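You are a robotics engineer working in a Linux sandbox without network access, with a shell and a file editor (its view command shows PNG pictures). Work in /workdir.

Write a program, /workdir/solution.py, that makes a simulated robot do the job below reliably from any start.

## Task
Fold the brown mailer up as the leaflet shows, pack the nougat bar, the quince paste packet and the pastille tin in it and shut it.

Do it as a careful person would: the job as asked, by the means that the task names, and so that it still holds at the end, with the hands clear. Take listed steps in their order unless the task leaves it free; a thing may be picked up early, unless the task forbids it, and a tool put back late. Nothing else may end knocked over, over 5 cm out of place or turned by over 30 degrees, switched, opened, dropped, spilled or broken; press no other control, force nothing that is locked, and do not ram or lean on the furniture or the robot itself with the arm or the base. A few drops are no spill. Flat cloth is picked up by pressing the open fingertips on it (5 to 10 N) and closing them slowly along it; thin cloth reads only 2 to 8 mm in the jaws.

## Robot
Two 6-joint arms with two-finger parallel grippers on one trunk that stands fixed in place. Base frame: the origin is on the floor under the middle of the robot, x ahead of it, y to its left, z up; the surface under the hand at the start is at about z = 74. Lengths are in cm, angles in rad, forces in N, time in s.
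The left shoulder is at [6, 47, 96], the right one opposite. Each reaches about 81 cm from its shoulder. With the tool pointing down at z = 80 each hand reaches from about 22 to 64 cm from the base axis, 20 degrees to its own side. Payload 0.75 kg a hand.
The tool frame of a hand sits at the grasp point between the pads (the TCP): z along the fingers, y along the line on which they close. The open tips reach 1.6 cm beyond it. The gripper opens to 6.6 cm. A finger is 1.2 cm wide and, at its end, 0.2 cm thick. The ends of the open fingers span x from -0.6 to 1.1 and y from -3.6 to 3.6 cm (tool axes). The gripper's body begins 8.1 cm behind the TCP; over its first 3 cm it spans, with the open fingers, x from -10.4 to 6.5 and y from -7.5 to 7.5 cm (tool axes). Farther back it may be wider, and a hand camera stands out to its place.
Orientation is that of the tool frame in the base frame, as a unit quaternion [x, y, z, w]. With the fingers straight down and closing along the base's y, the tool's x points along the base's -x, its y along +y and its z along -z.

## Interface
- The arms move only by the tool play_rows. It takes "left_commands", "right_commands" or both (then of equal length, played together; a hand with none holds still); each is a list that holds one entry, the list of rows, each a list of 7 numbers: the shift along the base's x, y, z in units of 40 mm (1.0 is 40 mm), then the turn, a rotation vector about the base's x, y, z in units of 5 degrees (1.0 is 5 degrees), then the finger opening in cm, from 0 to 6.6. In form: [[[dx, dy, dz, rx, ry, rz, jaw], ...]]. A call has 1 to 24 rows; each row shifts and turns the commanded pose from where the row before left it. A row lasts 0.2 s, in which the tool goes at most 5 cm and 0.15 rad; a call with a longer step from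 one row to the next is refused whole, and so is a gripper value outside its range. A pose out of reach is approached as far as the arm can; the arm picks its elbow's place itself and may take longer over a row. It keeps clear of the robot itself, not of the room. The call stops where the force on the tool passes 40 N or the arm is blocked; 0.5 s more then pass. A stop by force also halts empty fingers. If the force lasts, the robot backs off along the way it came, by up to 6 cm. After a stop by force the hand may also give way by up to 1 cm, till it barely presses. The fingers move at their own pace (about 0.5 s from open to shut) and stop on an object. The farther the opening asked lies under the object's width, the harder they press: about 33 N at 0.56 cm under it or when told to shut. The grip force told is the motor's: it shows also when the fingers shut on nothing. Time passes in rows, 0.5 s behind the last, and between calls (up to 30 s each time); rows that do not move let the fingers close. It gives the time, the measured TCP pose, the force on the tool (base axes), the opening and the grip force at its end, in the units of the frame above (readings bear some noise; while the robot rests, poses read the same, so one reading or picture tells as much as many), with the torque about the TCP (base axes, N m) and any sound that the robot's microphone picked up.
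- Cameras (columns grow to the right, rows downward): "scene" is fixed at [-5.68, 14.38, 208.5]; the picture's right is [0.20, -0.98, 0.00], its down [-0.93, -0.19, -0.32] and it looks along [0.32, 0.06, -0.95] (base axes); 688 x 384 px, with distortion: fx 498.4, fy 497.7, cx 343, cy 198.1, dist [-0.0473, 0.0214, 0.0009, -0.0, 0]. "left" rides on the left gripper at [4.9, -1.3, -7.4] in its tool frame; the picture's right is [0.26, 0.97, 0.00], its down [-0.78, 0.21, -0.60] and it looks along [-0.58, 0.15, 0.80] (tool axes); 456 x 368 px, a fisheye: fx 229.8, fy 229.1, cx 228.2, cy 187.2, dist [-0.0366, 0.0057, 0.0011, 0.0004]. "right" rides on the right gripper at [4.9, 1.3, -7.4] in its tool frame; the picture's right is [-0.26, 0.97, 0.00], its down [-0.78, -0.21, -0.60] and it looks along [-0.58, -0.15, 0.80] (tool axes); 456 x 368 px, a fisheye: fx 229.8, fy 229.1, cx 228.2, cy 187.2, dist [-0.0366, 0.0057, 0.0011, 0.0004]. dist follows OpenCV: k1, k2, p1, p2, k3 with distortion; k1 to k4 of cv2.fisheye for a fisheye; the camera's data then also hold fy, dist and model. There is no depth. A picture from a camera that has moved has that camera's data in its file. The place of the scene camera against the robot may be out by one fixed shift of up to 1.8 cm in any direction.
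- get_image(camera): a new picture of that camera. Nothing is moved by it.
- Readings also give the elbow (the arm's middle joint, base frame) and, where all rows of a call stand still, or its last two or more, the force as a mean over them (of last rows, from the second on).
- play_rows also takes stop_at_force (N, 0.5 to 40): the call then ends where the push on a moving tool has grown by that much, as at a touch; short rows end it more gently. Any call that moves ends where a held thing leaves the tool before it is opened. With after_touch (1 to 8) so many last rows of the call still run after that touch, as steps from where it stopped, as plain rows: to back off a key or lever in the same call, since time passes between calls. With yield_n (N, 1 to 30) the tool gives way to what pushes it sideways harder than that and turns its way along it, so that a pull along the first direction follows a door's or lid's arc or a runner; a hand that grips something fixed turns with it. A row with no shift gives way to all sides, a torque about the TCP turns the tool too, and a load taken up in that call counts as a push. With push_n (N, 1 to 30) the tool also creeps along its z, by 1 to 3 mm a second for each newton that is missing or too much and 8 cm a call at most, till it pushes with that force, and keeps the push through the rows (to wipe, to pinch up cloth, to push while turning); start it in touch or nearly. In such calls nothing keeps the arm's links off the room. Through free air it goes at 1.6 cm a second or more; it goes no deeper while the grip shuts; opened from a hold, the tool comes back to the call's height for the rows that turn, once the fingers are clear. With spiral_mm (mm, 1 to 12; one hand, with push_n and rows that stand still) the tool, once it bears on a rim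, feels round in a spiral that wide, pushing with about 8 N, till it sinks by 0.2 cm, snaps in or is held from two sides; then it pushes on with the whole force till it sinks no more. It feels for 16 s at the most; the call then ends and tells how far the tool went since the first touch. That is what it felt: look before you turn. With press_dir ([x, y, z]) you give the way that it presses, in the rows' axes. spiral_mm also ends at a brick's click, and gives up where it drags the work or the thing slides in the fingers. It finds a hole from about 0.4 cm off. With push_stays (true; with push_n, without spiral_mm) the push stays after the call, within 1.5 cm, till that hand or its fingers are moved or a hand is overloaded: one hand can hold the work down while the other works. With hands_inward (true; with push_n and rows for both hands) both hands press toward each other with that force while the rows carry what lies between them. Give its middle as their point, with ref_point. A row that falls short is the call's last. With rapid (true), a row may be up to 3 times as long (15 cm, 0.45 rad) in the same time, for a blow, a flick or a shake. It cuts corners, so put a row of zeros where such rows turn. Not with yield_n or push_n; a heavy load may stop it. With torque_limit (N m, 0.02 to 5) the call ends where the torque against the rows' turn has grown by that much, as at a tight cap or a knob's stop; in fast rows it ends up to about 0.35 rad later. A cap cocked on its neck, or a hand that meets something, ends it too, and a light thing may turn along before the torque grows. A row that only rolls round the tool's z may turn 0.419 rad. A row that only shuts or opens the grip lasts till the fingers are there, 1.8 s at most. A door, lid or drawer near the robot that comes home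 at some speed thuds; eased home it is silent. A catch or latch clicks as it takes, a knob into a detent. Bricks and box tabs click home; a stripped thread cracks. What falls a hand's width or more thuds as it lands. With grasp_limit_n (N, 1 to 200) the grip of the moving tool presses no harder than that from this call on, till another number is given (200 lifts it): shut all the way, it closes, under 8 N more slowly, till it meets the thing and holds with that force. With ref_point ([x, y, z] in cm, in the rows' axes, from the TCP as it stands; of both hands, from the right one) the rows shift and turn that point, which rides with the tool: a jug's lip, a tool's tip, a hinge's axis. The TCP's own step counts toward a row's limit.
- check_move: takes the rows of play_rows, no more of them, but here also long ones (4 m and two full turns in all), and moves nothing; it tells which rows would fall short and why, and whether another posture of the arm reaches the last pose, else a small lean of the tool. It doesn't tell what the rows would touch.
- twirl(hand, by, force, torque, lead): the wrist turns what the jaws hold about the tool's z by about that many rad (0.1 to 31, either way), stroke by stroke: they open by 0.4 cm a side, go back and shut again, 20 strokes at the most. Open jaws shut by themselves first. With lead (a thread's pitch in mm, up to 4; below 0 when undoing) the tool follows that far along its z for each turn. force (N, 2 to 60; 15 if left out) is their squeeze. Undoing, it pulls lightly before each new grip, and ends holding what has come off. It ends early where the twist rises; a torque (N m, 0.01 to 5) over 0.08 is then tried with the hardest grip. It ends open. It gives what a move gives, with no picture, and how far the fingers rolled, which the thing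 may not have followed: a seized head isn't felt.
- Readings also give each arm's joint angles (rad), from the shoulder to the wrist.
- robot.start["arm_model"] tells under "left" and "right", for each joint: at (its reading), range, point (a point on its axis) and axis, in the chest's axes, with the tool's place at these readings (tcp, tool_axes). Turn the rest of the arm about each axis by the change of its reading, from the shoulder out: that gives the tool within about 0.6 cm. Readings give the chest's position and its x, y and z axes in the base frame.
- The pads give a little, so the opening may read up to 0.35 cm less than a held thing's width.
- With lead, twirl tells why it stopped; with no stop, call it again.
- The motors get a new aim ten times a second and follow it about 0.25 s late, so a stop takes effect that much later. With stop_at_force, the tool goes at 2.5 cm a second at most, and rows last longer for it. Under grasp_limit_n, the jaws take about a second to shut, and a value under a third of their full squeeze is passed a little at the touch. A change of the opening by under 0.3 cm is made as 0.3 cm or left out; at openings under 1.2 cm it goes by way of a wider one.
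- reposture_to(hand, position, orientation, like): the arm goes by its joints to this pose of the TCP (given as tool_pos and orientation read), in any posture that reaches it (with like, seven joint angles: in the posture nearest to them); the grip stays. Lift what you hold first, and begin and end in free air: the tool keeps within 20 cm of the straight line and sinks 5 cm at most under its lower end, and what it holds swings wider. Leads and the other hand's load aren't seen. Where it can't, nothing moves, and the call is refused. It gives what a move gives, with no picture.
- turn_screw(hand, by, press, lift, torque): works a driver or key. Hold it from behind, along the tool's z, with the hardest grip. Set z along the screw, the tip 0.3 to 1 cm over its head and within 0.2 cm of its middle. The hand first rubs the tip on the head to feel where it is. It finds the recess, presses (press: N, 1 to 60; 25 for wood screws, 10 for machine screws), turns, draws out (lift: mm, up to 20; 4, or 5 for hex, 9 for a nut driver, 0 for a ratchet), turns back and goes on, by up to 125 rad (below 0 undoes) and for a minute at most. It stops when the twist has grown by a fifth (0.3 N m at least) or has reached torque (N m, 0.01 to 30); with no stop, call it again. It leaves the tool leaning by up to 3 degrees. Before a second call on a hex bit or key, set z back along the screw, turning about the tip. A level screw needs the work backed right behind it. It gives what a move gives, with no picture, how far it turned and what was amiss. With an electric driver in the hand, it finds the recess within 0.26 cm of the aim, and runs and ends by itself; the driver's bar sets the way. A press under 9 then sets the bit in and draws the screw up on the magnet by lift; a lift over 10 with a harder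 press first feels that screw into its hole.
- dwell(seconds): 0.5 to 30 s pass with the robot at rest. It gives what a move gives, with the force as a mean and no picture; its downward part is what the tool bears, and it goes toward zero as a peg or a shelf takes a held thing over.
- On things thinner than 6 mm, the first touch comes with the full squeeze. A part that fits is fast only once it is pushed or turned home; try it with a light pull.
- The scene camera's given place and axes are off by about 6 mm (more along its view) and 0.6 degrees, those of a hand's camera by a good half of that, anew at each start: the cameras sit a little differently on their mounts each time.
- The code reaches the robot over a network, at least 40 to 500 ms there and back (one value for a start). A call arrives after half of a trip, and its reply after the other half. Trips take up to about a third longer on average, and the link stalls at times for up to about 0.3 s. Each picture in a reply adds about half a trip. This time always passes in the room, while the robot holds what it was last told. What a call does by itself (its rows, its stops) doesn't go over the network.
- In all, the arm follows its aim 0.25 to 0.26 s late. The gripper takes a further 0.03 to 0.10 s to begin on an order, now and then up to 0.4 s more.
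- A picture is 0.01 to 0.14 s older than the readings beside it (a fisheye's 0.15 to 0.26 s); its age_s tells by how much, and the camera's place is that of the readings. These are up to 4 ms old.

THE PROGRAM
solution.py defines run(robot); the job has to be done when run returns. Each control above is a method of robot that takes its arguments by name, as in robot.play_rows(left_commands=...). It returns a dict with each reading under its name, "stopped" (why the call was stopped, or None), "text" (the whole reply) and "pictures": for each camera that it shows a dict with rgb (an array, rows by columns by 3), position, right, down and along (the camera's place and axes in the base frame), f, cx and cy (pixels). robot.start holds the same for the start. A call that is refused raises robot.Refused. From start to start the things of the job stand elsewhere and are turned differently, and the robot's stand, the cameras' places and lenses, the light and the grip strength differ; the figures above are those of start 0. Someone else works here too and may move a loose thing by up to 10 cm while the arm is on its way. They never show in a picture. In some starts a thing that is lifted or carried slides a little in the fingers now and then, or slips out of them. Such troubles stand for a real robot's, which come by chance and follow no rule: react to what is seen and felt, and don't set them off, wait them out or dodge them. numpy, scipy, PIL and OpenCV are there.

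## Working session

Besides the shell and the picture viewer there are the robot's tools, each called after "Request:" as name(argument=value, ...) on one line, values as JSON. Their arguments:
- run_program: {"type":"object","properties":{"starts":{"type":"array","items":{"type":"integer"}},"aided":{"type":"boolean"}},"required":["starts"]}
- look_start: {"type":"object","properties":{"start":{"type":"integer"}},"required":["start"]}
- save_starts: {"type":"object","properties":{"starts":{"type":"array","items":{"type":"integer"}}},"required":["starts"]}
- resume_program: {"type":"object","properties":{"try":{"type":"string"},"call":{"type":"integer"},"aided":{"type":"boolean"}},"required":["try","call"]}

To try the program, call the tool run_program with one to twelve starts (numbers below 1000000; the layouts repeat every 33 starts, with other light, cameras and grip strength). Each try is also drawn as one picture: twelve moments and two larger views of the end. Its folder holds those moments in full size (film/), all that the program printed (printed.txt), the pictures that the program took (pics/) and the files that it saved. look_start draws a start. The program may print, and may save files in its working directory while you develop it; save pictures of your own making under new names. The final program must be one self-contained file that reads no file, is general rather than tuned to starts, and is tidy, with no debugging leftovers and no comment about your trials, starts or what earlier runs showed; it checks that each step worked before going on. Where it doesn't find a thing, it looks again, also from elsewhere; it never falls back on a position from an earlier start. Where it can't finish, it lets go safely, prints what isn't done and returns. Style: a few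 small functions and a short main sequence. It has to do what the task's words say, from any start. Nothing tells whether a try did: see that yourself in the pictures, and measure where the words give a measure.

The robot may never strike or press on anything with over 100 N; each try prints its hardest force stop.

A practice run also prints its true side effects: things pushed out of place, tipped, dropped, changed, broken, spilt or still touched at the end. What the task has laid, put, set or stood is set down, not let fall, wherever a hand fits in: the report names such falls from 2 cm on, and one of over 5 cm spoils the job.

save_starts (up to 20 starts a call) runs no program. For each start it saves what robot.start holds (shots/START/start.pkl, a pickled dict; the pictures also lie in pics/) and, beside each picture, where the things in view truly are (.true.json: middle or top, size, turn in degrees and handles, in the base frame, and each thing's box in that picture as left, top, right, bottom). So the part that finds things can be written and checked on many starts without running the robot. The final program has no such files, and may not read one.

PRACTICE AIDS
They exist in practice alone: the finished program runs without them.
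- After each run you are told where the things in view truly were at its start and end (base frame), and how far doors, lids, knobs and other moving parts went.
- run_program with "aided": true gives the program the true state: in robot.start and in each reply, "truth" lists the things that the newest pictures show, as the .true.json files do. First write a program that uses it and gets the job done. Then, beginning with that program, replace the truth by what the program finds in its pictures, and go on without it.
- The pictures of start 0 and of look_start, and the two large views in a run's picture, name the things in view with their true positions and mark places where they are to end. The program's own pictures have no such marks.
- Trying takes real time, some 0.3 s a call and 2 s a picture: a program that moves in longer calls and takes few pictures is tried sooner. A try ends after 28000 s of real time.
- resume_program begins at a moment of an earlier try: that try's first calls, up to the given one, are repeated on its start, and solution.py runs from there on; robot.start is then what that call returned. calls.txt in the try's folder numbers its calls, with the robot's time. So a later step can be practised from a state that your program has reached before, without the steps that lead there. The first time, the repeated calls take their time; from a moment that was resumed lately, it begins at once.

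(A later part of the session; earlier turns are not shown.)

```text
truly, parts that move: brown mailer right back ear turns from 90 (shut) to 0 (open) degrees: 0 at the start, -2.2 to 168.7 on the way, 89.5 at the end; brown mailer right wall top turns from 90 (shut) to 0 (open) degrees: 0 at the start, -0.1 to 94.4 on the way, 93 at the end; brown mailer right inner wall turns from 90 (shut) to 0 (open) degrees: 0 at the start, 0 to 111.3 on the way, 86.3 at the end; brown mailer right outer wall turns from 90 (shut) to 0 (open) degrees: -0 at the start, -0.1 to 91.6 on the way, 89.6 at the end; brown mailer right lid wing turns from 90 (shut) to 0 (open) degrees: 0 at the start, -1.6 to 172 on the way, 103.3 at the end; brown mailer right front ear turns from 90 (shut) to 0 (open) degrees: -0 at the start, -37.9 to 172 on the way, 89.5 at the end; brown mailer back wall turns from 90 (shut) to 0 (open) degrees: -0 at the start, -0 to 135.6 on the way, 91.2 at the end; brown mailer lid turns from 90 (shut) to 0 (open) degrees: -0 at the start, -81 to 91.3 on the way, 91.2 at the end

start 19: the program ran to its end; ended at 881 s after 550 calls; force stops 0; side effects: none; picture: runs/042_start19/film.png
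truly, at the start (base frame, cm): brown mailer middle [27.8, 8.9, 74.1], turned -65.0 degrees; nougat bar middle [40.7, 42.3, 74.8], turned -34.0 degrees; brown mailer inside top [28.2, 9.1, 74.3], turned -65.0 degrees; quince paste packet middle [28.0, -18.0, 74.8], turned 163.0 degrees; pastille tin middle [24.4, 39.8, 74.8], turned -42.0 degrees; brown mailer right outer wall middle [33.1, -2.6, 74.1], turned to -0.0 degrees (shut 90.0, open 0.0); brown mailer right front ear middle [24.7, -5.2, 74.1], turned to -0.0 degrees (shut 90.0, open 0.0); brown mailer right wall top middle [34.6, -5.8, 74.1], turned to 0.0 degrees (shut 90.0, open 0.0); brown mailer front wall middle [19.8, 5.2, 74.1], turned to 0.0 degrees (shut 90.0, open 0.0); brown mailer right back ear middle [40.6, 2.1, 74.1], turned to 0.0 degrees (shut 90.0, open 0.0); brown mailer right inner wall middle [36.0, -9.0, 74.1], turned to 0.0 degrees (shut 90.0, open 0.0); brown mailer back wall middle [35.9, 12.6, 74.1], turned to -0.0 degrees (shut 90.0, open 0.0); brown mailer right lid wing middle [48.3, 6.6, 74.1], turned to 0.0 degrees (shut 90.0, open 0.0); brown mailer left outer wall middle [22.6, 20.3, 74.1], turned to -0.0 degrees (shut 90.0, open 0.0); brown mailer left front ear middle [15.1, 15.7, 74.1], turned to -0.0 degrees (shut 90.0, open 0.0); brown mailer lid middle [43.9, 16.2, 74.1], turned to -0.0 degrees (shut 90.0, open 0.0)
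truly, at the end (base frame, cm): brown mailer right wall top middle [33.6, -10.2, 80.6], turned to 93.1 degrees (shut 90.0, open 0.0); brown mailer left wall top middle [34.6, 7.8, 80.6], turned to 93.1 degrees (shut 90.0, open 0.0); brown mailer right outer wall middle [33.6, -10.6, 77.4], turned to 89.6 degrees (shut 90.0, open 0.0); brown mailer left outer wall middle [34.6, 8.1, 77.4], turned to 89.6 degrees (shut 90.0, open 0.0); brown mailer right inner wall middle [33.6, -9.9, 77.4], turned to 86.3 degrees (shut 90.0, open 0.0); brown mailer right front ear middle [30.4, -10.1, 77.3], turned to 89.5 degrees (shut 90.0, open 0.0); brown mailer right lid wing middle [33.8, -8.9, 78.1], turned to 103.2 degrees (shut 90.0, open 0.0); brown mailer left inner wall middle [34.6, 7.4, 77.4], turned to 86.3 degrees (shut 90.0, open 0.0); brown mailer left lid wing middle [34.6, 6.4, 78.1], turned to 103.1 degrees (shut 90.0, open 0.0); brown mailer lid middle [34.1, -1.2, 80.4], turned to 91.2 degrees (shut 90.0, open 0.0); brown mailer tuck flap middle [28.7, -0.9, 77.3], turned to 88.4 degrees (shut 90.0, open 0.0); brown mailer front wall middle [28.4, -0.9, 77.4], turned to 89.2 degrees (shut 90.0, open 0.0); brown mailer back wall middle [39.6, -1.5, 77.4], turned to 91.2 degrees (shut 90.0, open 0.0); leaflet middle [62.1, 46.2, 87.3], turned -84.0 degrees
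truly, parts that move: brown mailer right outer wall turns from 90 (shut) to 0 (open) degrees: -0 at the start, -0 to 90.6 on the way, 89.6 at the end; brown mailer right front ear turns from 90 (shut) to 0 (open) degrees: -0 at the start, -40.9 to 158.2 on the way, 89.5 at the end; brown mailer right wall top turns from 90 (shut) to 0 (open) degrees: 0 at the start, -0.1 to 94.7 on the way, 93.1 at the end; brown mailer front wall turns from 90 (shut) to 0 (open) degrees: 0 at the start, 0 to 150.1 on the way, 89.2 at the end; brown mailer right back ear turns from 90 (shut) to 0 (open) degrees: 0 at the start, -0.2 to 166.6 on the way, 89.5 at the end; brown mailer right inner wall turns from 90 (shut) to 0 (open) degrees: 0 at the start, 0 to 111.2 on the way, 86.3 at the end; brown mailer back wall turns from 90 (shut) to 0 (open) degrees: -0 at the start, -0 to 134.3 on the way, 91.2 at the end; brown mailer right lid wing turns from 90 (shut) to 0 (open) degrees: 0 at the start, -5.8 to 172 on the way, 103.2 at the end

start 20: the program ran to its end; ended at 881 s after 525 calls; force stops 0; side effects: none; picture: runs/042_start20/film.png
truly, at the start (base frame, cm): brown mailer middle [28.6, 10.5, 74.1], turned -80.0 degrees; nougat bar middle [26.1, 49.7, 74.8], turned 110.0 degrees; brown mailer inside top [29.0, 10.5, 74.3], turned -80.0 degrees; quince paste packet middle [33.5, -19.3, 74.8], turned -68.0 degrees; pastille tin middle [39.5, 39.3, 74.8], turned -161.0 degrees; brown mailer right outer wall middle [30.8, -1.9, 74.1], turned to -0.0 degrees (shut 90.0, open 0.0); brown mailer right front ear middle [22.0, -2.3, 74.1], turned to -0.0 degrees (shut 90.0, open 0.0); brown mailer right wall top middle [31.4, -5.5, 74.1],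 turned to 0.0 degrees (shut 90.0, open 0.0); brown mailer front wall middle [19.9, 9.0, 74.1], turned to 0.0 degrees (shut 90.0, open 0.0); brown mailer right back ear middle [39.2, 0.6, 74.1], turned to 0.0 degrees (shut 90.0, open 0.0); brown mailer back wall middle [37.4, 12.0, 74.1], turned to -0.0 degrees (shut 90.0, open 0.0); brown mailer right inner wall middle [32.0, -8.9, 74.1], turned to 0.0 degrees (shut 90.0, open 0.0); brown mailer left outer wall middle [26.5, 22.9, 74.1], turned to -0.0 degrees (shut 90.0, open 0.0); brown mailer right lid wing middle [47.9, 3.0, 74.1], turned to 0.0 degrees (shut 90.0, open 0.0); brown mailer left front ear middle [18.1, 20.3, 74.1], turned to -0.0 degrees (shut 90.0, open 0.0); brown mailer lid middle [46.0, 13.5, 74.1], turned to -0.0 degrees (shut 90.0, open 0.0)
truly, at the end (base frame, cm): brown mailer middle [34.6, -1.4, 74.1], turned -93.0 degrees; brown mailer right wall top middle [34.2, -10.4, 80.6], turned to 93.2 degrees (shut 90.0, open 0.0); brown mailer left wall top middle [35.1, 7.6, 80.6], turned to 92.9 degrees (shut 90.0, open 0.0); brown mailer right outer wall middle [34.2, -10.7, 77.4], turned to 89.6 degrees (shut 90.0, open 0.0); brown mailer right inner wall middle [34.2, -10.0, 77.4], turned to 86.2 degrees (shut 90.0, open 0.0); brown mailer right lid wing middle [34.4, -9.0, 78.1], turned to 103.2 degrees (shut 90.0, open 0.0); brown mailer left outer wall middle [35.1, 8.0, 77.4], turned to 89.6 degrees (shut 90.0, open 0.0); brown mailer left inner wall middle [35.1, 7.3, 77.4], turned to 86.5 degrees (shut 90.0, open 0.0); brown mailer left lid wing middle [35.1, 6.3, 78.1], turned to 103.1 degrees (shut 90.0, open 0.0); brown mailer lid middle [34.7, -1.4, 80.4], turned to 91.2 degrees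 (shut 90.0, open 0.0); brown mailer tuck flap middle [29.3, -1.1, 77.3], turned to 88.4 degrees (shut 90.0, open 0.0); brown mailer front wall middle [29.0, -1.1, 77.4], turned to 89.2 degrees (shut 90.0, open 0.0); brown mailer back wall middle [40.2, -1.6, 77.4], turned to 91.2 degrees (shut 90.0, open 0.0); leaflet middle [66.2, 45.1, 87.3], turned -95.0 degrees
truly, parts that move: brown mailer right outer wall turns from 90 (shut) to 0 (open) degrees: -0 at the start, -0 to 92.1 on the way, 89.6 at the end; brown mailer right front ear turns from 90 (shut) to 0 (open) degrees: -0 at the start, -29.7 to 172 on the way, 89.5 at the end; brown mailer right wall top turns from 90 (shut) to 0 (open) degrees: 0 at the start, 0 to 94.2 on the way, 93.2 at the end; brown mailer front wall turns from 90 (shut) to 0 (open) degrees: 0 at the start, 0 to 147.5 on the way, 89.2 at the end; brown mailer right back ear turns from 90 (shut) to 0 (open) degrees: 0 at the start, -4.6 to 172 on the way, 89.5 at the end; brown mailer back wall turns from 90 (shut) to 0 (open) degrees: -0 at the start, -0 to 137.1 on the way, 91.2 at the end; brown mailer right inner wall turns from 90 (shut) to 0 (open) degrees: 0 at the start, 0 to 111 on the way, 86.2 at the end; brown mailer left outer wall turns from 90 (shut) to 0 (open) degrees: -0 at the start, -0.1 to 90.5 on the way, 89.6 at the end

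start 21: the program ran to its end; ended at 682 s after 462 calls; force stops 0; side effects: none; picture: runs/042_start21/film.png
truly, at the start (base frame, cm): brown mailer middle [29.7, 8.6, 74.1], turned -73.0 degrees; nougat bar middle [25.4, 48.2, 74.8], turned 92.0 degrees; brown mailer inside top [30.1, 8.7, 74.3], turned -73.0 degrees; quince paste packet middle [50.8, -12.9, 74.8], turned 6.0 degrees; pastille tin middle [43.3, 46.4, 74.8], turned 168.0 degrees; brown mailer left inner wall middle [23.8, 27.4, 74.1], turned to 0.0 degrees (shut 90.0, open 0.0); brown mailer left back ear middle [34.7, 22.2, 74.1], turned to 0.0 degrees (shut 90.0, open 0.0); brown mailer left wall top middle [24.9, 24.0, 74.1], turned to 0.0 degrees (shut 90.0, open 0.0); brown mailer left outer wall middle [26.0, 20.6, 74.1], turned to -0.0 degrees (shut 90.0, open 0.0); brown mailer left lid wing middle [43.4, 24.0, 74.1], turned to 0.0 degrees (shut 90.0, open 0.0); brown mailer right outer wall middle [33.5, -3.4, 74.1], turned to -0.0 degrees (shut 90.0, open 0.0); brown mailer right front ear middle [24.8, -5.0, 74.1], turned to -0.0 degrees (shut 90.0, open 0.0); brown mailer front wall middle [21.2, 5.9, 74.1], turned to 0.0 degrees (shut 90.0, open 0.0); brown mailer right wall top middle [34.5, -6.9, 74.1], turned to 0.0 degrees (shut 90.0, open 0.0); brown mailer right back ear middle [41.5, 0.2, 74.1], turned to 0.0 degrees (shut 90.0, open 0.0); brown mailer right inner wall middle [35.6, -10.2, 74.1], turned to 0.0 degrees (shut 90.0, open 0.0)
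truly, at the end (base frame, cm): brown mailer middle [33.1, -1.0, 74.1], turned -91.0 degrees; nougat bar middle [25.4, 48.2, 74.8], turned 92.0 degrees; brown mailer inside top [33.5, -1.0, 74.3], turned -91.0 degrees; quince paste packet middle [47.8, -24.0, 74.8], turned -1.0 degrees; pastille tin middle [43.3, 46.4, 74.8], turned 168.0 degrees; brown mailer right lid wing middle [42.4, -11.7, 84.7], turned to 2.2 degrees (shut 90.0, open 0.0); brown mailer right wall top middle [33.0, -10.0, 80.7], turned to 84.0 degrees (shut 90.0, open 0.0); brown mailer right outer wall middle [33.0, -10.3, 77.4], turned to 89.6 degrees (shut 90.0, open 0.0); brown mailer right inner wall middle [33.0, -9.6, 77.5], turned to 95.4 degrees (shut 90.0, open 0.0); brown mailer lid middle [42.6, -1.1, 84.7], turned to -42.7 degrees (shut 90.0, open 0.0); brown mailer tuck flap middle [48.3, -1.2, 90.8], turned to 0.0 degrees (shut 90.0, open 0.0); brown mailer front wall middle [27.4, -0.9, 77.4], turned to 89.0 degrees (shut 90.0, open 0.0); brown mailer back wall middle [38.8, -1.1, 77.4], turned to 89.5 degrees (shut 90.0, open 0.0); brown mailer left wall top middle [33.3, 8.0, 80.6], turned to 93.0 degrees (shut 90.0, open 0.0); brown mailer left lid wing middle [42.7, 9.5, 84.7], turned to 0.8 degrees (shut 90.0, open 0.0); brown mailer left front ear middle [30.1, 8.1, 77.3], turned to 89.5 degrees (shut 90.0, open 0.0)
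truly, parts that move: brown mailer left inner wall turns from 90 (shut) to 0 (open) degrees: 0 at the start, 0 to 104.8 on the way, 86.4 at the end; brown mailer left back ear turns from 90 (shut) to 0 (open) degrees: 0 at the start, -0.9 to 162.6 on the way, 89.5 at the end; brown mailer left wall top turns from 90 (shut) to 0 (open) degrees: 0 at the start, 0 to 97.9 on the way, 93 at the end; brown mailer left outer wall turns from 90 (shut) to 0 (open) degrees: -0 at the start, -0.1 to 90.4 on the way, 89.6 at the end; brown mailer left lid wing turns from 90 (shut) to 0 (open) degrees: 0 at the start, 0 to 11.9 on the way, 0.8 at the end; brown mailer right outer wall turns from 90 (shut) to 0 (open) degrees: -0 at the start, -0 to 93 on the way, 89.6 at the end; brown mailer right front ear turns from 90 (shut) to 0 (open) degrees: -0 at the start, -31.9 to 172 on the way, 89.5 at the end; brown mailer front wall turns from 90 (shut) to 0 (open) degrees: 0 at the start, 0 to 148 on the way, 89 at the end

start 22: the program ran to its end; ended at 1027 s after 537 calls; force stops 1, the hardest at 40 N; side effects: none; picture: runs/042_start22/film.png
truly, at the start (base frame, cm): brown mailer middle [32.0, 4.1, 74.1], turned -103.0 degrees; nougat bar middle [44.6, 33.7, 74.8], turned 1.0 degrees; brown mailer inside top [32.4, 4.0, 74.3], turned -103.0 degrees; quince paste packet middle [36.6, -23.2, 74.8], turned 104.0 degrees; pastille tin middle [35.0, 47.1, 74.8], turned -84.0 degrees; brown mailer right outer wall middle [29.3, -8.3, 74.1], turned to -0.0 degrees (shut 90.0, open 0.0); brown mailer front wall middle [23.4, 6.0, 74.1], turned to 0.0 degrees (shut 90.0, open 0.0); brown mailer right front ear middle [21.0, -5.3, 74.1],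 turned to -0.0 degrees (shut 90.0, open 0.0); brown mailer right wall top middle [28.5, -11.8, 74.1], turned to 0.0 degrees (shut 90.0, open 0.0); brown mailer back wall middle [40.7, 2.1, 74.1], turned to -0.0 degrees (shut 90.0, open 0.0); brown mailer right back ear middle [38.1, -9.1, 74.1], turned to 0.0 degrees (shut 90.0, open 0.0); brown mailer right inner wall middle [27.8, -15.2, 74.1], turned to 0.0 degrees (shut 90.0, open 0.0); brown mailer left outer wall middle [34.7, 16.4, 74.1], turned to -0.0 degrees (shut 90.0, open 0.0); brown mailer left front ear middle [26.0, 17.2, 74.1], turned to -0.0 degrees (shut 90.0, open 0.0); brown mailer left inner wall middle [36.3, 23.3, 74.1], turned to 0.0 degrees (shut 90.0, open 0.0); brown mailer left back ear middle [43.1, 13.4, 74.1], turned to 0.0 degrees (shut 90.0, open 0.0)
truly, at the end (base frame, cm): brown mailer right wall top middle [33.2, -10.2, 80.6], turned to 93.2 degrees (shut 90.0, open 0.0); brown mailer left wall top middle [33.8, 7.8, 80.6], turned to 93.5 degrees (shut 90.0, open 0.0); brown mailer right outer wall middle [33.2, -10.6, 77.4], turned to 89.6 degrees (shut 90.0, open 0.0); brown mailer right inner wall middle [33.2, -9.8, 77.4], turned to 86.2 degrees (shut 90.0, open 0.0); brown mailer right lid wing middle [33.3, -8.9, 78.1], turned to 103.2 degrees (shut 90.0, open 0.0); brown mailer left outer wall middle [33.8, 8.1, 77.4], turned to 89.6 degrees (shut 90.0, open 0.0); brown mailer left inner wall middle [33.8, 7.4, 77.4], turned to 85.8 degrees (shut 90.0, open 0.0); brown mailer left lid wing middle [33.9, 6.4, 78.1], turned to 103.1 degrees (shut 90.0, open 0.0); brown mailer lid middle [33.5, -1.2, 80.4], turned to 91.2 degrees (shut 90.0, open 0.0); brown mailer tuck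 flap middle [28.1, -1.0, 77.3], turned to 88.4 degrees (shut 90.0, open 0.0); brown mailer front wall middle [27.8, -1.0, 77.4], turned to 89.2 degrees (shut 90.0, open 0.0); brown mailer back wall middle [39.1, -1.4, 77.4], turned to 91.2 degrees (shut 90.0, open 0.0); leaflet middle [69.3, 42.0, 87.3], turned -90.0 degrees
truly, parts that move: brown mailer right outer wall turns from 90 (shut) to 0 (open) degrees: -0 at the start, -0.1 to 91.9 on the way, 89.6 at the end; brown mailer front wall turns from 90 (shut) to 0 (open) degrees: 0 at the start, 0 to 149.5 on the way, 89.2 at the end; brown mailer right front ear turns from 90 (shut) to 0 (open) degrees: -0 at the start, -38.5 to 171.1 on the way, 89.5 at the end; brown mailer right wall top turns from 90 (shut) to 0 (open) degrees: 0 at the start, -0.1 to 94.3 on the way, 93.2 at the end; brown mailer back wall turns from 90 (shut) to 0 (open) degrees: -0 at the start, -1 to 138.2 on the way, 91.2 at the end; brown mailer right back ear turns from 90 (shut) to 0 (open) degrees: 0 at the start, -6.6 to 165.6 on the way, 89.5 at the end; brown mailer right inner wall turns from 90 (shut) to 0 (open) degrees: 0 at the start, 0 to 110.3 on the way, 86.2 at the end; brown mailer left outer wall turns from 90 (shut) to 0 (open) degrees: -0 at the start, -0.1 to 90.4 on the way, 89.6 at the end

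start 23: the program ran to its end; ended at 950 s after 540 calls; force stops 1, the hardest at 40 N; side effects: none; picture: runs/042_start23/film.png
truly, at the start (base frame, cm): brown mailer middle [23.6, 16.8, 74.1], turned -83.0 degrees; nougat bar middle [28.0, 45.5, 74.8], turned -154.0 degrees; brown mailer inside top [24.0, 16.8, 74.3], turned -83.0 degrees; quince paste packet middle [44.8, -18.0, 74.8], turned 108.0 degrees; pastille tin middle [49.4, 41.5, 74.8], turned -25.0 degrees; brown mailer right outer wall middle [25.2, 4.3, 74.1], turned to -0.0 degrees (shut 90.0, open 0.0); brown mailer right back ear middle [33.8, 6.5, 74.1], turned to 0.0 degrees (shut 90.0, open 0.0); brown mailer right wall top middle [25.7, 0.7, 74.1], turned to 0.0 degrees (shut 90.0, open 0.0); brown mailer right inner wall middle [26.1, -2.8, 74.1], turned to 0.0 degrees (shut 90.0, open 0.0); brown mailer right front ear middle [16.4, 4.2, 74.1], turned to -0.0 degrees (shut 90.0, open 0.0); brown mailer back wall middle [32.4, 17.9, 74.1], turned to -0.0 degrees (shut 90.0, open 0.0); brown mailer right lid wing middle [42.5, 8.5, 74.1], turned to 0.0 degrees (shut 90.0, open 0.0); brown mailer front wall middle [14.8, 15.6, 74.1], turned to -0.0 degrees (shut 90.0, open 0.0); brown mailer lid middle [41.1, 19.0, 74.1], turned to -0.0 degrees (shut 90.0, open 0.0); brown mailer left inner wall middle [21.0, 36.3, 74.1], turned to 0.0 degrees (shut 90.0, open 0.0); brown mailer left back ear middle [30.8, 29.3, 74.1], turned to 0.0 degrees (shut 90.0, open 0.0)
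truly, at the end (base frame, cm): brown mailer right wall top middle [33.2, -10.3, 80.6], turned to 93.1 degrees (shut 90.0, open 0.0); brown mailer left wall top middle [34.1, 7.7, 80.6], turned to 93.0 degrees (shut 90.0, open 0.0); brown mailer right outer wall middle [33.2, -10.7, 77.4], turned to 89.6 degrees (shut 90.0, open 0.0); brown mailer right inner wall middle [33.2, -9.9, 77.4], turned to 86.2 degrees (shut 90.0, open 0.0); brown mailer left outer wall middle [34.1, 8.0, 77.4], turned to 89.6 degrees (shut 90.0, open 0.0); brown mailer right front ear middle [30.0, -10.2, 77.3], turned to 89.5 degrees (shut 90.0, open 0.0); brown mailer right lid wing middle [33.4, -9.0, 78.1], turned to 103.3 degrees (shut 90.0, open 0.0); brown mailer left inner wall middle [34.1, 7.3, 77.4], turned to 86.3 degrees (shut 90.0, open 0.0); brown mailer left lid wing middle [34.1, 6.3, 78.1], turned to 103.1 degrees (shut 90.0, open 0.0); brown mailer lid middle [33.7, -1.3, 80.4], turned to 91.2 degrees (shut 90.0, open 0.0); brown mailer tuck flap middle [28.3, -1.0, 77.3], turned to 88.4 degrees (shut 90.0, open 0.0); brown mailer front wall middle [28.0, -1.0, 77.4], turned to 89.2 degrees (shut 90.0, open 0.0); brown mailer back wall middle [39.2, -1.6, 77.4], turned to 91.2 degrees (shut 90.0, open 0.0); leaflet middle [67.2, 45.6, 87.3], turned -89.0 degrees
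truly, parts that move: brown mailer right outer wall turns from 90 (shut) to 0 (open) degrees: -0 at the start, -0.1 to 90.6 on the way, 89.6 at the end; brown mailer right back ear turns from 90 (shut) to 0 (open) degrees: 0 at the start, -2.4 to 168.1 on the way, 89.5 at the end; brown mailer right wall top turns from 90 (shut) to 0 (open) degrees: 0 at the start, 0 to 94.2 on the way, 93.1 at the end; brown mailer right inner wall turns from 90 (shut) to 0 (open) degrees: 0 at the start, 0 to 103.8 on the way, 86.2 at the end; brown mailer right front ear turns from 90 (shut) to 0 (open) degrees: -0 at the start, -35.8 to 172 on the way, 89.5 at the end; brown mailer back wall turns from 90 (shut) to 0 (open) degrees: -0 at the start, -0 to 135.8 on the way, 91.2 at the end; brown mailer right lid wing turns from 90 (shut) to 0 (open) degrees: 0 at the start, -3.3 to 172 on the way, 103.3 at the end; brown mailer front wall turns from 90 (shut) to 0 (open) degrees: -0 at the start, -0 to 148.9 on the way, 89.2 at the end

start 24: the program ran to its end; ended at 841 s after 504 calls; force stops 0; side effects: none; picture: runs/042_start24/film.png
truly, at the start (base frame, cm): brown mailer middle [27.8, 9.2, 74.1], turned -100.0 degrees; nougat bar middle [41.4, 38.5, 74.8], turned -112.0 degrees; brown mailer inside top [28.2, 9.1, 74.3], turned -100.0 degrees; quince paste packet middle [49.8, -17.3, 74.8], turned 109.0 degrees; pastille tin middle [29.1, 56.6, 74.8], turned 47.0 degrees; brown mailer right outer wall middle [25.7, -3.2, 74.1], turned to -0.0 degrees (shut 90.0, open 0.0); brown mailer right back ear middle [34.6, -3.6, 74.1], turned to 0.0 degrees (shut 90.0, open 0.0); brown mailer right wall top middle [25.1, -6.8, 74.1], turned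 to 0.0 degrees (shut 90.0, open 0.0); brown mailer right inner wall middle [24.5, -10.3, 74.1], turned to 0.0 degrees (shut 90.0, open 0.0); brown mailer back wall middle [36.6, 7.7, 74.1], turned to -0.0 degrees (shut 90.0, open 0.0); brown mailer right front ear middle [17.3, -0.7, 74.1], turned to -0.0 degrees (shut 90.0, open 0.0); brown mailer right lid wing middle [43.5, -4.2, 74.1], turned to 0.0 degrees (shut 90.0, open 0.0); brown mailer front wall middle [19.1, 10.7, 74.1], turned to 0.0 degrees (shut 90.0, open 0.0); brown mailer left inner wall middle [31.1, 28.6, 74.1], turned to 0.0 degrees (shut 90.0, open 0.0); brown mailer lid middle [45.2, 6.3, 74.1], turned to -0.0 degrees (shut 90.0, open 0.0); brown mailer left wall top middle [30.5, 25.1, 74.1], turned to 0.0 degrees (shut 90.0, open 0.0)
truly, at the end (base frame, cm): brown mailer right wall top middle [33.8, -10.4, 80.6], turned to 93.4 degrees (shut 90.0, open 0.0); brown mailer left wall top middle [35.2, 7.6, 80.6], turned to 92.8 degrees (shut 90.0, open 0.0); brown mailer right outer wall middle [33.8, -10.7, 77.4], turned to 89.6 degrees (shut 90.0, open 0.0); brown mailer right inner wall middle [33.9, -10.0, 77.4], turned to 85.9 degrees (shut 90.0, open 0.0); brown mailer right lid wing middle [34.0, -9.0, 78.1], turned to 103.3 degrees (shut 90.0, open 0.0); brown mailer left outer wall middle [35.2, 8.0, 77.4], turned to 89.6 degrees (shut 90.0, open 0.0); brown mailer left inner wall middle [35.2, 7.3, 77.4], turned to 86.6 degrees (shut 90.0, open 0.0); brown mailer left lid wing middle [35.2, 6.3, 78.1], turned to 103.1 degrees (shut 90.0, open 0.0); brown mailer lid middle [34.5, -1.4, 80.4], turned to 91.2 degrees (shut 90.0, open 0.0); brown mailer tuck flap middle [29.1, -1.0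, 77.3], turned to 88.4 degrees (shut 90.0, open 0.0); brown mailer front wall middle [28.8, -0.9, 77.4], turned to 89.2 degrees (shut 90.0, open 0.0); brown mailer back wall middle [40.1, -1.8, 77.4], turned to 91.2 degrees (shut 90.0, open 0.0); leaflet middle [68.6, 44.5, 87.3], turned -88.0 degrees
truly, parts that move: brown mailer right outer wall turns from 90 (shut) to 0 (open) degrees: -0 at the start, -0 to 92 on the way, 89.6 at the end; brown mailer right back ear turns from 90 (shut) to 0 (open) degrees: 0 at the start, -1.9 to 172 on the way, 89.5 at the end; brown mailer right wall top turns from 90 (shut) to 0 (open) degrees: 0 at the start, 0 to 94.8 on the way, 93.4 at the end; brown mailer right inner wall turns from 90 (shut) to 0 (open) degrees: 0 at the start, 0 to 110.4 on the way, 85.9 at the end; brown mailer back wall turns from 90 (shut) to 0 (open) degrees: -0 at the start, -0 to 135.4 on the way, 91.2 at the end; brown mailer right front ear turns from 90 (shut) to 0 (open) degrees: -0 at the start, -27.9 to 164.4 on the way, 89.5 at the end; brown mailer right lid wing turns from 90 (shut) to 0 (open) degrees: 0 at the start, -2.7 to 172 on the way, 103.3 at the end; brown mailer front wall turns from 90 (shut) to 0 (open) degrees: 0 at the start, 0 to 146.7 on the way, 89.2 at the end

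start 25: the program ran to its end; ended at 1189 s after 636 calls; force stops 1, the hardest at 40 N; side effects: none; picture: runs/042_start25/film.png
truly, at the start (base frame, cm): brown mailer middle [28.0, 14.6, 74.1], turned -117.0 degrees; nougat bar middle [36.3, 46.7, 74.8], turned 1.0 degrees; brown mailer inside top [28.3, 14.4, 74.3], turned -117.0 degrees; quince paste packet middle [40.2, -22.1, 74.8], turned -68.0 degrees; pastille tin middle [49.4, 37.3, 74.8], turned -124.0 degrees; brown mailer right back ear middle [30.5, 0.4, 74.1], turned to 0.0 degrees (shut 90.0, open 0.0); brown mailer right outer wall middle [22.2, 3.4, 74.1], turned to -0.0 degrees (shut 90.0, open 0.0); brown mailer right wall top middle [20.5, 0.2, 74.1], turned to 0.0 degrees (shut 90.0, open 0.0); brown mailer back wall middle [35.9, 10.5, 74.1], turned to -0.0 degrees (shut 90.0, open 0.0); brown mailer right inner wall middle [18.9, -2.9, 74.1], turned to 0.0 degrees (shut 90.0, open 0.0); brown mailer right lid wing middle [38.8, -2.9, 74.1], turned to 0.0 degrees (shut 90.0, open 0.0); brown mailer right front ear middle [14.9, 8.4, 74.1], turned to -0.0 degrees (shut 90.0, open 0.0); brown mailer lid middle [43.6, 6.5, 74.1], turned to -0.0 degrees (shut 90.0, open 0.0); brown mailer front wall middle [20.1, 18.7, 74.1], turned to 0.0 degrees (shut 90.0, open 0.0); brown mailer left inner wall middle [37.0, 32.1, 74.1], turned to 0.0 degrees (shut 90.0, open 0.0); brown mailer left wall top middle [35.4, 29.0, 74.1], turned to 0.0 degrees (shut 90.0, open 0.0)
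truly, at the end (base frame, cm): brown mailer middle [38.8, 1.0, 74.1], turned -95.0 degrees; nougat bar middle [36.3, 46.7, 74.8], turned 1.0 degrees; brown mailer inside top [39.2, 1.0, 74.3], turned -95.0 degrees; quince paste packet middle [47.7, -23.3, 74.8], turned 0.0 degrees; pastille tin middle [49.4, 37.3, 74.8], turned -124.0 degrees; brown mailer left wall top middle [39.5, 10.0, 80.6], turned to 93.0 degrees (shut 90.0, open 0.0); brown mailer left lid wing middle [49.0, 10.9, 84.7], turned to 4.1 degrees (shut 90.0, open 0.0); brown mailer right wall top middle [38.1, -7.9, 80.6], turned to 93.3 degrees (shut 90.0, open 0.0); brown mailer right lid wing middle [47.4, -10.3, 84.7], turned to 1.8 degrees (shut 90.0, open 0.0); brown mailer left outer wall middle [39.5, 10.4, 77.4], turned to 89.6 degrees (shut 90.0, open 0.0); brown mailer right outer wall middle [38.0, -8.3, 77.4], turned to 89.6 degrees (shut 90.0, open 0.0); brown mailer left inner wall middle [39.5, 9.7, 77.4], turned to 86.3 degrees (shut 90.0, open 0.0); brown mailer left front ear middle [36.3, 10.3, 77.3], turned to 89.5 degrees (shut 90.0, open 0.0); brown mailer right inner wall middle [38.1, -7.6, 77.4], turned to 86.0 degrees (shut 90.0, open 0.0); brown mailer left back ear middle [42.6, 9.8, 77.3], turned to 89.5 degrees (shut 90.0, open 0.0); brown mailer right front ear middle [34.9, -7.7, 77.3], turned to 89.5 degrees (shut 90.0, open 0.0)
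truly, parts that move: brown mailer right back ear turns from 90 (shut) to 0 (open) degrees: 0 at the start, -4.7 to 172 on the way, 89.5 at the end; brown mailer right outer wall turns from 90 (shut) to 0 (open) degrees: -0 at the start, -0.1 to 93 on the way, 89.6 at the end; brown mailer right wall top turns from 90 (shut) to 0 (open) degrees: 0 at the start, -0.3 to 94.6 on the way, 93.3 at the end; brown mailer back wall turns from 90 (shut) to 0 (open) degrees: -0 at the start, -0.1 to 137.2 on the way, 89.7 at the end; brown mailer right inner wall turns from 90 (shut) to 0 (open) degrees: 0 at the start, 0 to 110.6 on the way, 86 at the end; brown mailer right lid wing turns from 90 (shut) to 0 (open) degrees: 0 at the start, -2.6 to 38.5 on the way, 1.8 at the end; brown mailer right front ear turns from 90 (shut) to 0 (open) degrees: -0 at the start, -33.3 to 169.8 on the way, 89.5 at the end; brown mailer lid turns from 90 (shut) to 0 (open) degrees: -0 at the start, -83.4 to 0.3 on the way, -43.8 at the end

start 27: the program ran to its end; ended at 1047 s after 532 calls; force stops 1, the hardest at 40 N; side effects: none; picture: runs/042_start27/film.png
truly, at the start (base frame, cm): brown mailer middle [32.0, 11.8, 74.1], turned -77.0 degrees; nougat bar middle [31.1, 56.3, 74.8], turned 132.0 degrees; brown mailer inside top [32.4, 11.9, 74.3], turned -77.0 degrees; quince paste packet middle [35.5, -21.5, 74.8], turned -59.0 degrees; pastille tin middle [42.4, 39.4, 74.8], turned -84.0 degrees; brown mailer right front ear middle [26.1, -1.4, 74.1], turned to -0.0 degrees (shut 90.0, open 0.0); brown mailer right outer wall middle [34.9, -0.5, 74.1], turned to -0.0 degrees (shut 90.0, open 0.0); brown mailer right wall top middle [35.7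, -4.0, 74.1], turned to 0.0 degrees (shut 90.0, open 0.0); brown mailer right inner wall middle [36.5, -7.4, 74.1], turned to 0.0 degrees (shut 90.0, open 0.0); brown mailer front wall middle [23.4, 9.7, 74.1], turned to 0.0 degrees (shut 90.0, open 0.0); brown mailer right back ear middle [43.2, 2.6, 74.1], turned to 0.0 degrees (shut 90.0, open 0.0); brown mailer back wall middle [40.7, 13.8, 74.1], turned to -0.0 degrees (shut 90.0, open 0.0); brown mailer left inner wall middle [27.5, 31.0, 74.1], turned to 0.0 degrees (shut 90.0, open 0.0); brown mailer left wall top middle [28.3, 27.5, 74.1], turned to 0.0 degrees (shut 90.0, open 0.0); brown mailer left back ear middle [37.9, 25.0, 74.1], turned to 0.0 degrees (shut 90.0, open 0.0); brown mailer left front ear middle [20.9, 21.0, 74.1], turned to -0.0 degrees (shut 90.0, open 0.0)
truly, at the end (base frame, cm): brown mailer middle [34.6, -1.1, 74.1], turned -94.0 degrees; brown mailer right wall top middle [34.0, -10.1, 80.6], turned to 93.1 degrees (shut 90.0, open 0.0); brown mailer left wall top middle [35.2, 7.9, 80.6], turned to 93.1 degrees (shut 90.0, open 0.0); brown mailer right outer wall middle [34.0, -10.4, 77.4], turned to 89.6 degrees (shut 90.0, open 0.0); brown mailer left outer wall middle [35.2, 8.3, 77.4], turned to 89.6 degrees (shut 90.0, open 0.0); brown mailer right inner wall middle [34.0, -9.7, 77.4], turned to 86.3 degrees (shut 90.0, open 0.0); brown mailer right lid wing middle [34.2, -8.7, 78.1], turned to 103.2 degrees (shut 90.0, open 0.0); brown mailer left inner wall middle [35.2, 7.6, 77.4], turned to 86.3 degrees (shut 90.0, open 0.0); brown mailer left lid wing middle [35.2, 6.6, 78.1], turned to 103.1 degrees (shut 90.0, open 0.0); brown mailer lid middle [34.6, -1.1, 80.4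], turned to 91.3 degrees (shut 90.0, open 0.0); brown mailer tuck flap middle [29.2, -0.7, 77.3], turned to 88.3 degrees (shut 90.0, open 0.0); brown mailer front wall middle [28.9, -0.7, 77.4], turned to 89.2 degrees (shut 90.0, open 0.0); brown mailer back wall middle [40.2, -1.4, 77.4], turned to 91.1 degrees (shut 90.0, open 0.0); leaflet middle [68.4, 46.2, 87.3], turned -90.0 degrees
truly, parts that move: brown mailer right front ear turns from 90 (shut) to 0 (open) degrees: -0 at the start, -38.2 to 172 on the way, 89.5 at the end; brown mailer right outer wall turns from 90 (shut) to 0 (open) degrees: -0 at the start, -0.1 to 93.6 on the way, 89.6 at the end; brown mailer right wall top turns from 90 (shut) to 0 (open) degrees: 0 at the start, -0.9 to 94.2 on the way, 93.1 at the end; brown mailer right inner wall turns from 90 (shut) to 0 (open) degrees: 0 at the start, 0 to 109.8 on the way, 86.3 at the end; brown mailer front wall turns from 90 (shut) to 0 (open) degrees: 0 at the start, 0 to 149.4 on the way, 89.2 at the end; brown mailer right back ear turns from 90 (shut) to 0 (open) degrees: 0 at the start, -4.4 to 163.9 on the way, 89.5 at the end; brown mailer back wall turns from 90 (shut) to 0 (open) degrees: -0 at the start, -0 to 137 on the way, 91.1 at the end; brown mailer left inner wall turns from 90 (shut) to 0 (open) degrees: 0 at the start, 0 to 101.3 on the way, 86.3 at the end

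start 28: the program ran to its end; ended at 925 s after 533 calls; force stops 1, the hardest at 40 N; side effects: none; picture: runs/042_start28/film.png
truly, at the start (base frame, cm): brown mailer middle [31.4, 22.6, 74.1], turned -124.0 degrees; nougat bar middle [33.3, 56.6, 74.8], turned 174.0 degrees; brown mailer inside top [31.7, 22.4, 74.3], turned -124.0 degrees; quince paste packet middle [27.1, -19.7, 74.8], turned 41.0 degrees; pastille tin middle [49.2, 41.9, 74.8], turned -23.0 degrees; brown mailer right back ear middle [32.3, 8.2, 74.1], turned to 0.0 degrees (shut 90.0, open 0.0); brown mailer right inner wall middle [20.4, 6.2, 74.1], turned to 0.0 degrees (shut 90.0, open 0.0); brown mailer right wall top middle [22.4, 9.1, 74.1], turned to 0.0 degrees (shut 90.0, open 0.0); brown mailer right outer wall middle [24.4, 12.1, 74.1], turned to -0.0 degrees (shut 90.0, open 0.0); brown mailer right lid wing middle [40.2, 4.0, 74.1], turned to 0.0 degrees (shut 90.0, open 0.0); brown mailer back wall middle [38.8, 17.6, 74.1], turned to -0.0 degrees (shut 90.0, open 0.0); brown mailer right front ear middle [17.7, 17.9, 74.1], turned to -0.0 degrees (shut 90.0, open 0.0); brown mailer lid middle [46.0, 12.8, 74.1], turned to -0.0 degrees (shut 90.0, open 0.0); brown mailer left front ear middle [30.5, 37.0, 74.1], turned to -0.0 degrees (shut 90.0, open 0.0); brown mailer left wall top middle [40.3, 36.1, 74.1], turned to 0.0 degrees (shut 90.0, open 0.0); brown mailer left inner wall middle [42.3, 39.0, 74.1], turned to 0.0 degrees (shut 90.0, open 0.0)
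truly, at the end (base frame, cm): brown mailer right wall top middle [33.5, -10.0, 80.6], turned to 93.2 degrees (shut 90.0, open 0.0); brown mailer left wall top middle [34.7, 8.0, 80.6], turned to 93.9 degrees (shut 90.0, open 0.0); brown mailer right outer wall middle [33.4, -10.3, 77.4], turned to 89.6 degrees (shut 90.0, open 0.0); brown mailer left outer wall middle [34.7, 8.4, 77.4], turned to 89.6 degrees (shut 90.0, open 0.0); brown mailer right inner wall middle [33.5, -9.6, 77.4], turned to 86.2 degrees (shut 90.0, open 0.0); brown mailer right lid wing middle [33.7, -8.6, 78.1], turned to 103.3 degrees (shut 90.0, open 0.0); brown mailer left inner wall middle [34.7, 7.7, 77.4], turned to 85.4 degrees (shut 90.0, open 0.0); brown mailer left lid wing middle [34.7, 6.7, 78.1], turned to 103.1 degrees (shut 90.0, open 0.0); brown mailer lid middle [34.1, -1.0, 80.4], turned to 91.2 degrees (shut 90.0, open 0.0); brown mailer tuck flap middle [28.7, -0.6, 77.3], turned to 88.4 degrees (shut 90.0, open 0.0); brown mailer front wall middle [28.4, -0.6, 77.4], turned to 89.2 degrees (shut 90.0, open 0.0); brown mailer back wall middle [39.7, -1.4, 77.4], turned to 91.2 degrees (shut 90.0, open 0.0); leaflet middle [66.1, 44.9, 87.3], turned -92.0 degrees
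truly, parts that move: brown mailer right back ear turns from 90 (shut) to 0 (open) degrees: 0 at the start, -5.5 to 172 on the way, 89.5 at the end; brown mailer right inner wall turns from 90 (shut) to 0 (open) degrees: 0 at the start, 0 to 110 on the way, 86.2 at the end; brown mailer right wall top turns from 90 (shut) to 0 (open) degrees: 0 at the start, -0.2 to 94.6 on the way, 93.2 at the end; brown mailer right outer wall turns from 90 (shut) to 0 (open) degrees: -0 at the start, -0 to 93.8 on the way, 89.6 at the end; brown mailer right lid wing turns from 90 (shut) to 0 (open) degrees: 0 at the start, -2.5 to 172 on the way, 103.3 at the end; brown mailer back wall turns from 90 (shut) to 0 (open) degrees: -0 at the start, -0 to 137.6 on the way, 91.2 at the end; brown mailer right front ear turns from 90 (shut) to 0 (open) degrees: -0 at the start, -32.7 to 171.7 on the way, 89.5 at the end; brown mailer lid turns from 90 (shut) to 0 (open) degrees: -0 at the start, -84.7 to 91.3 on the way, 91.2 at the end
```

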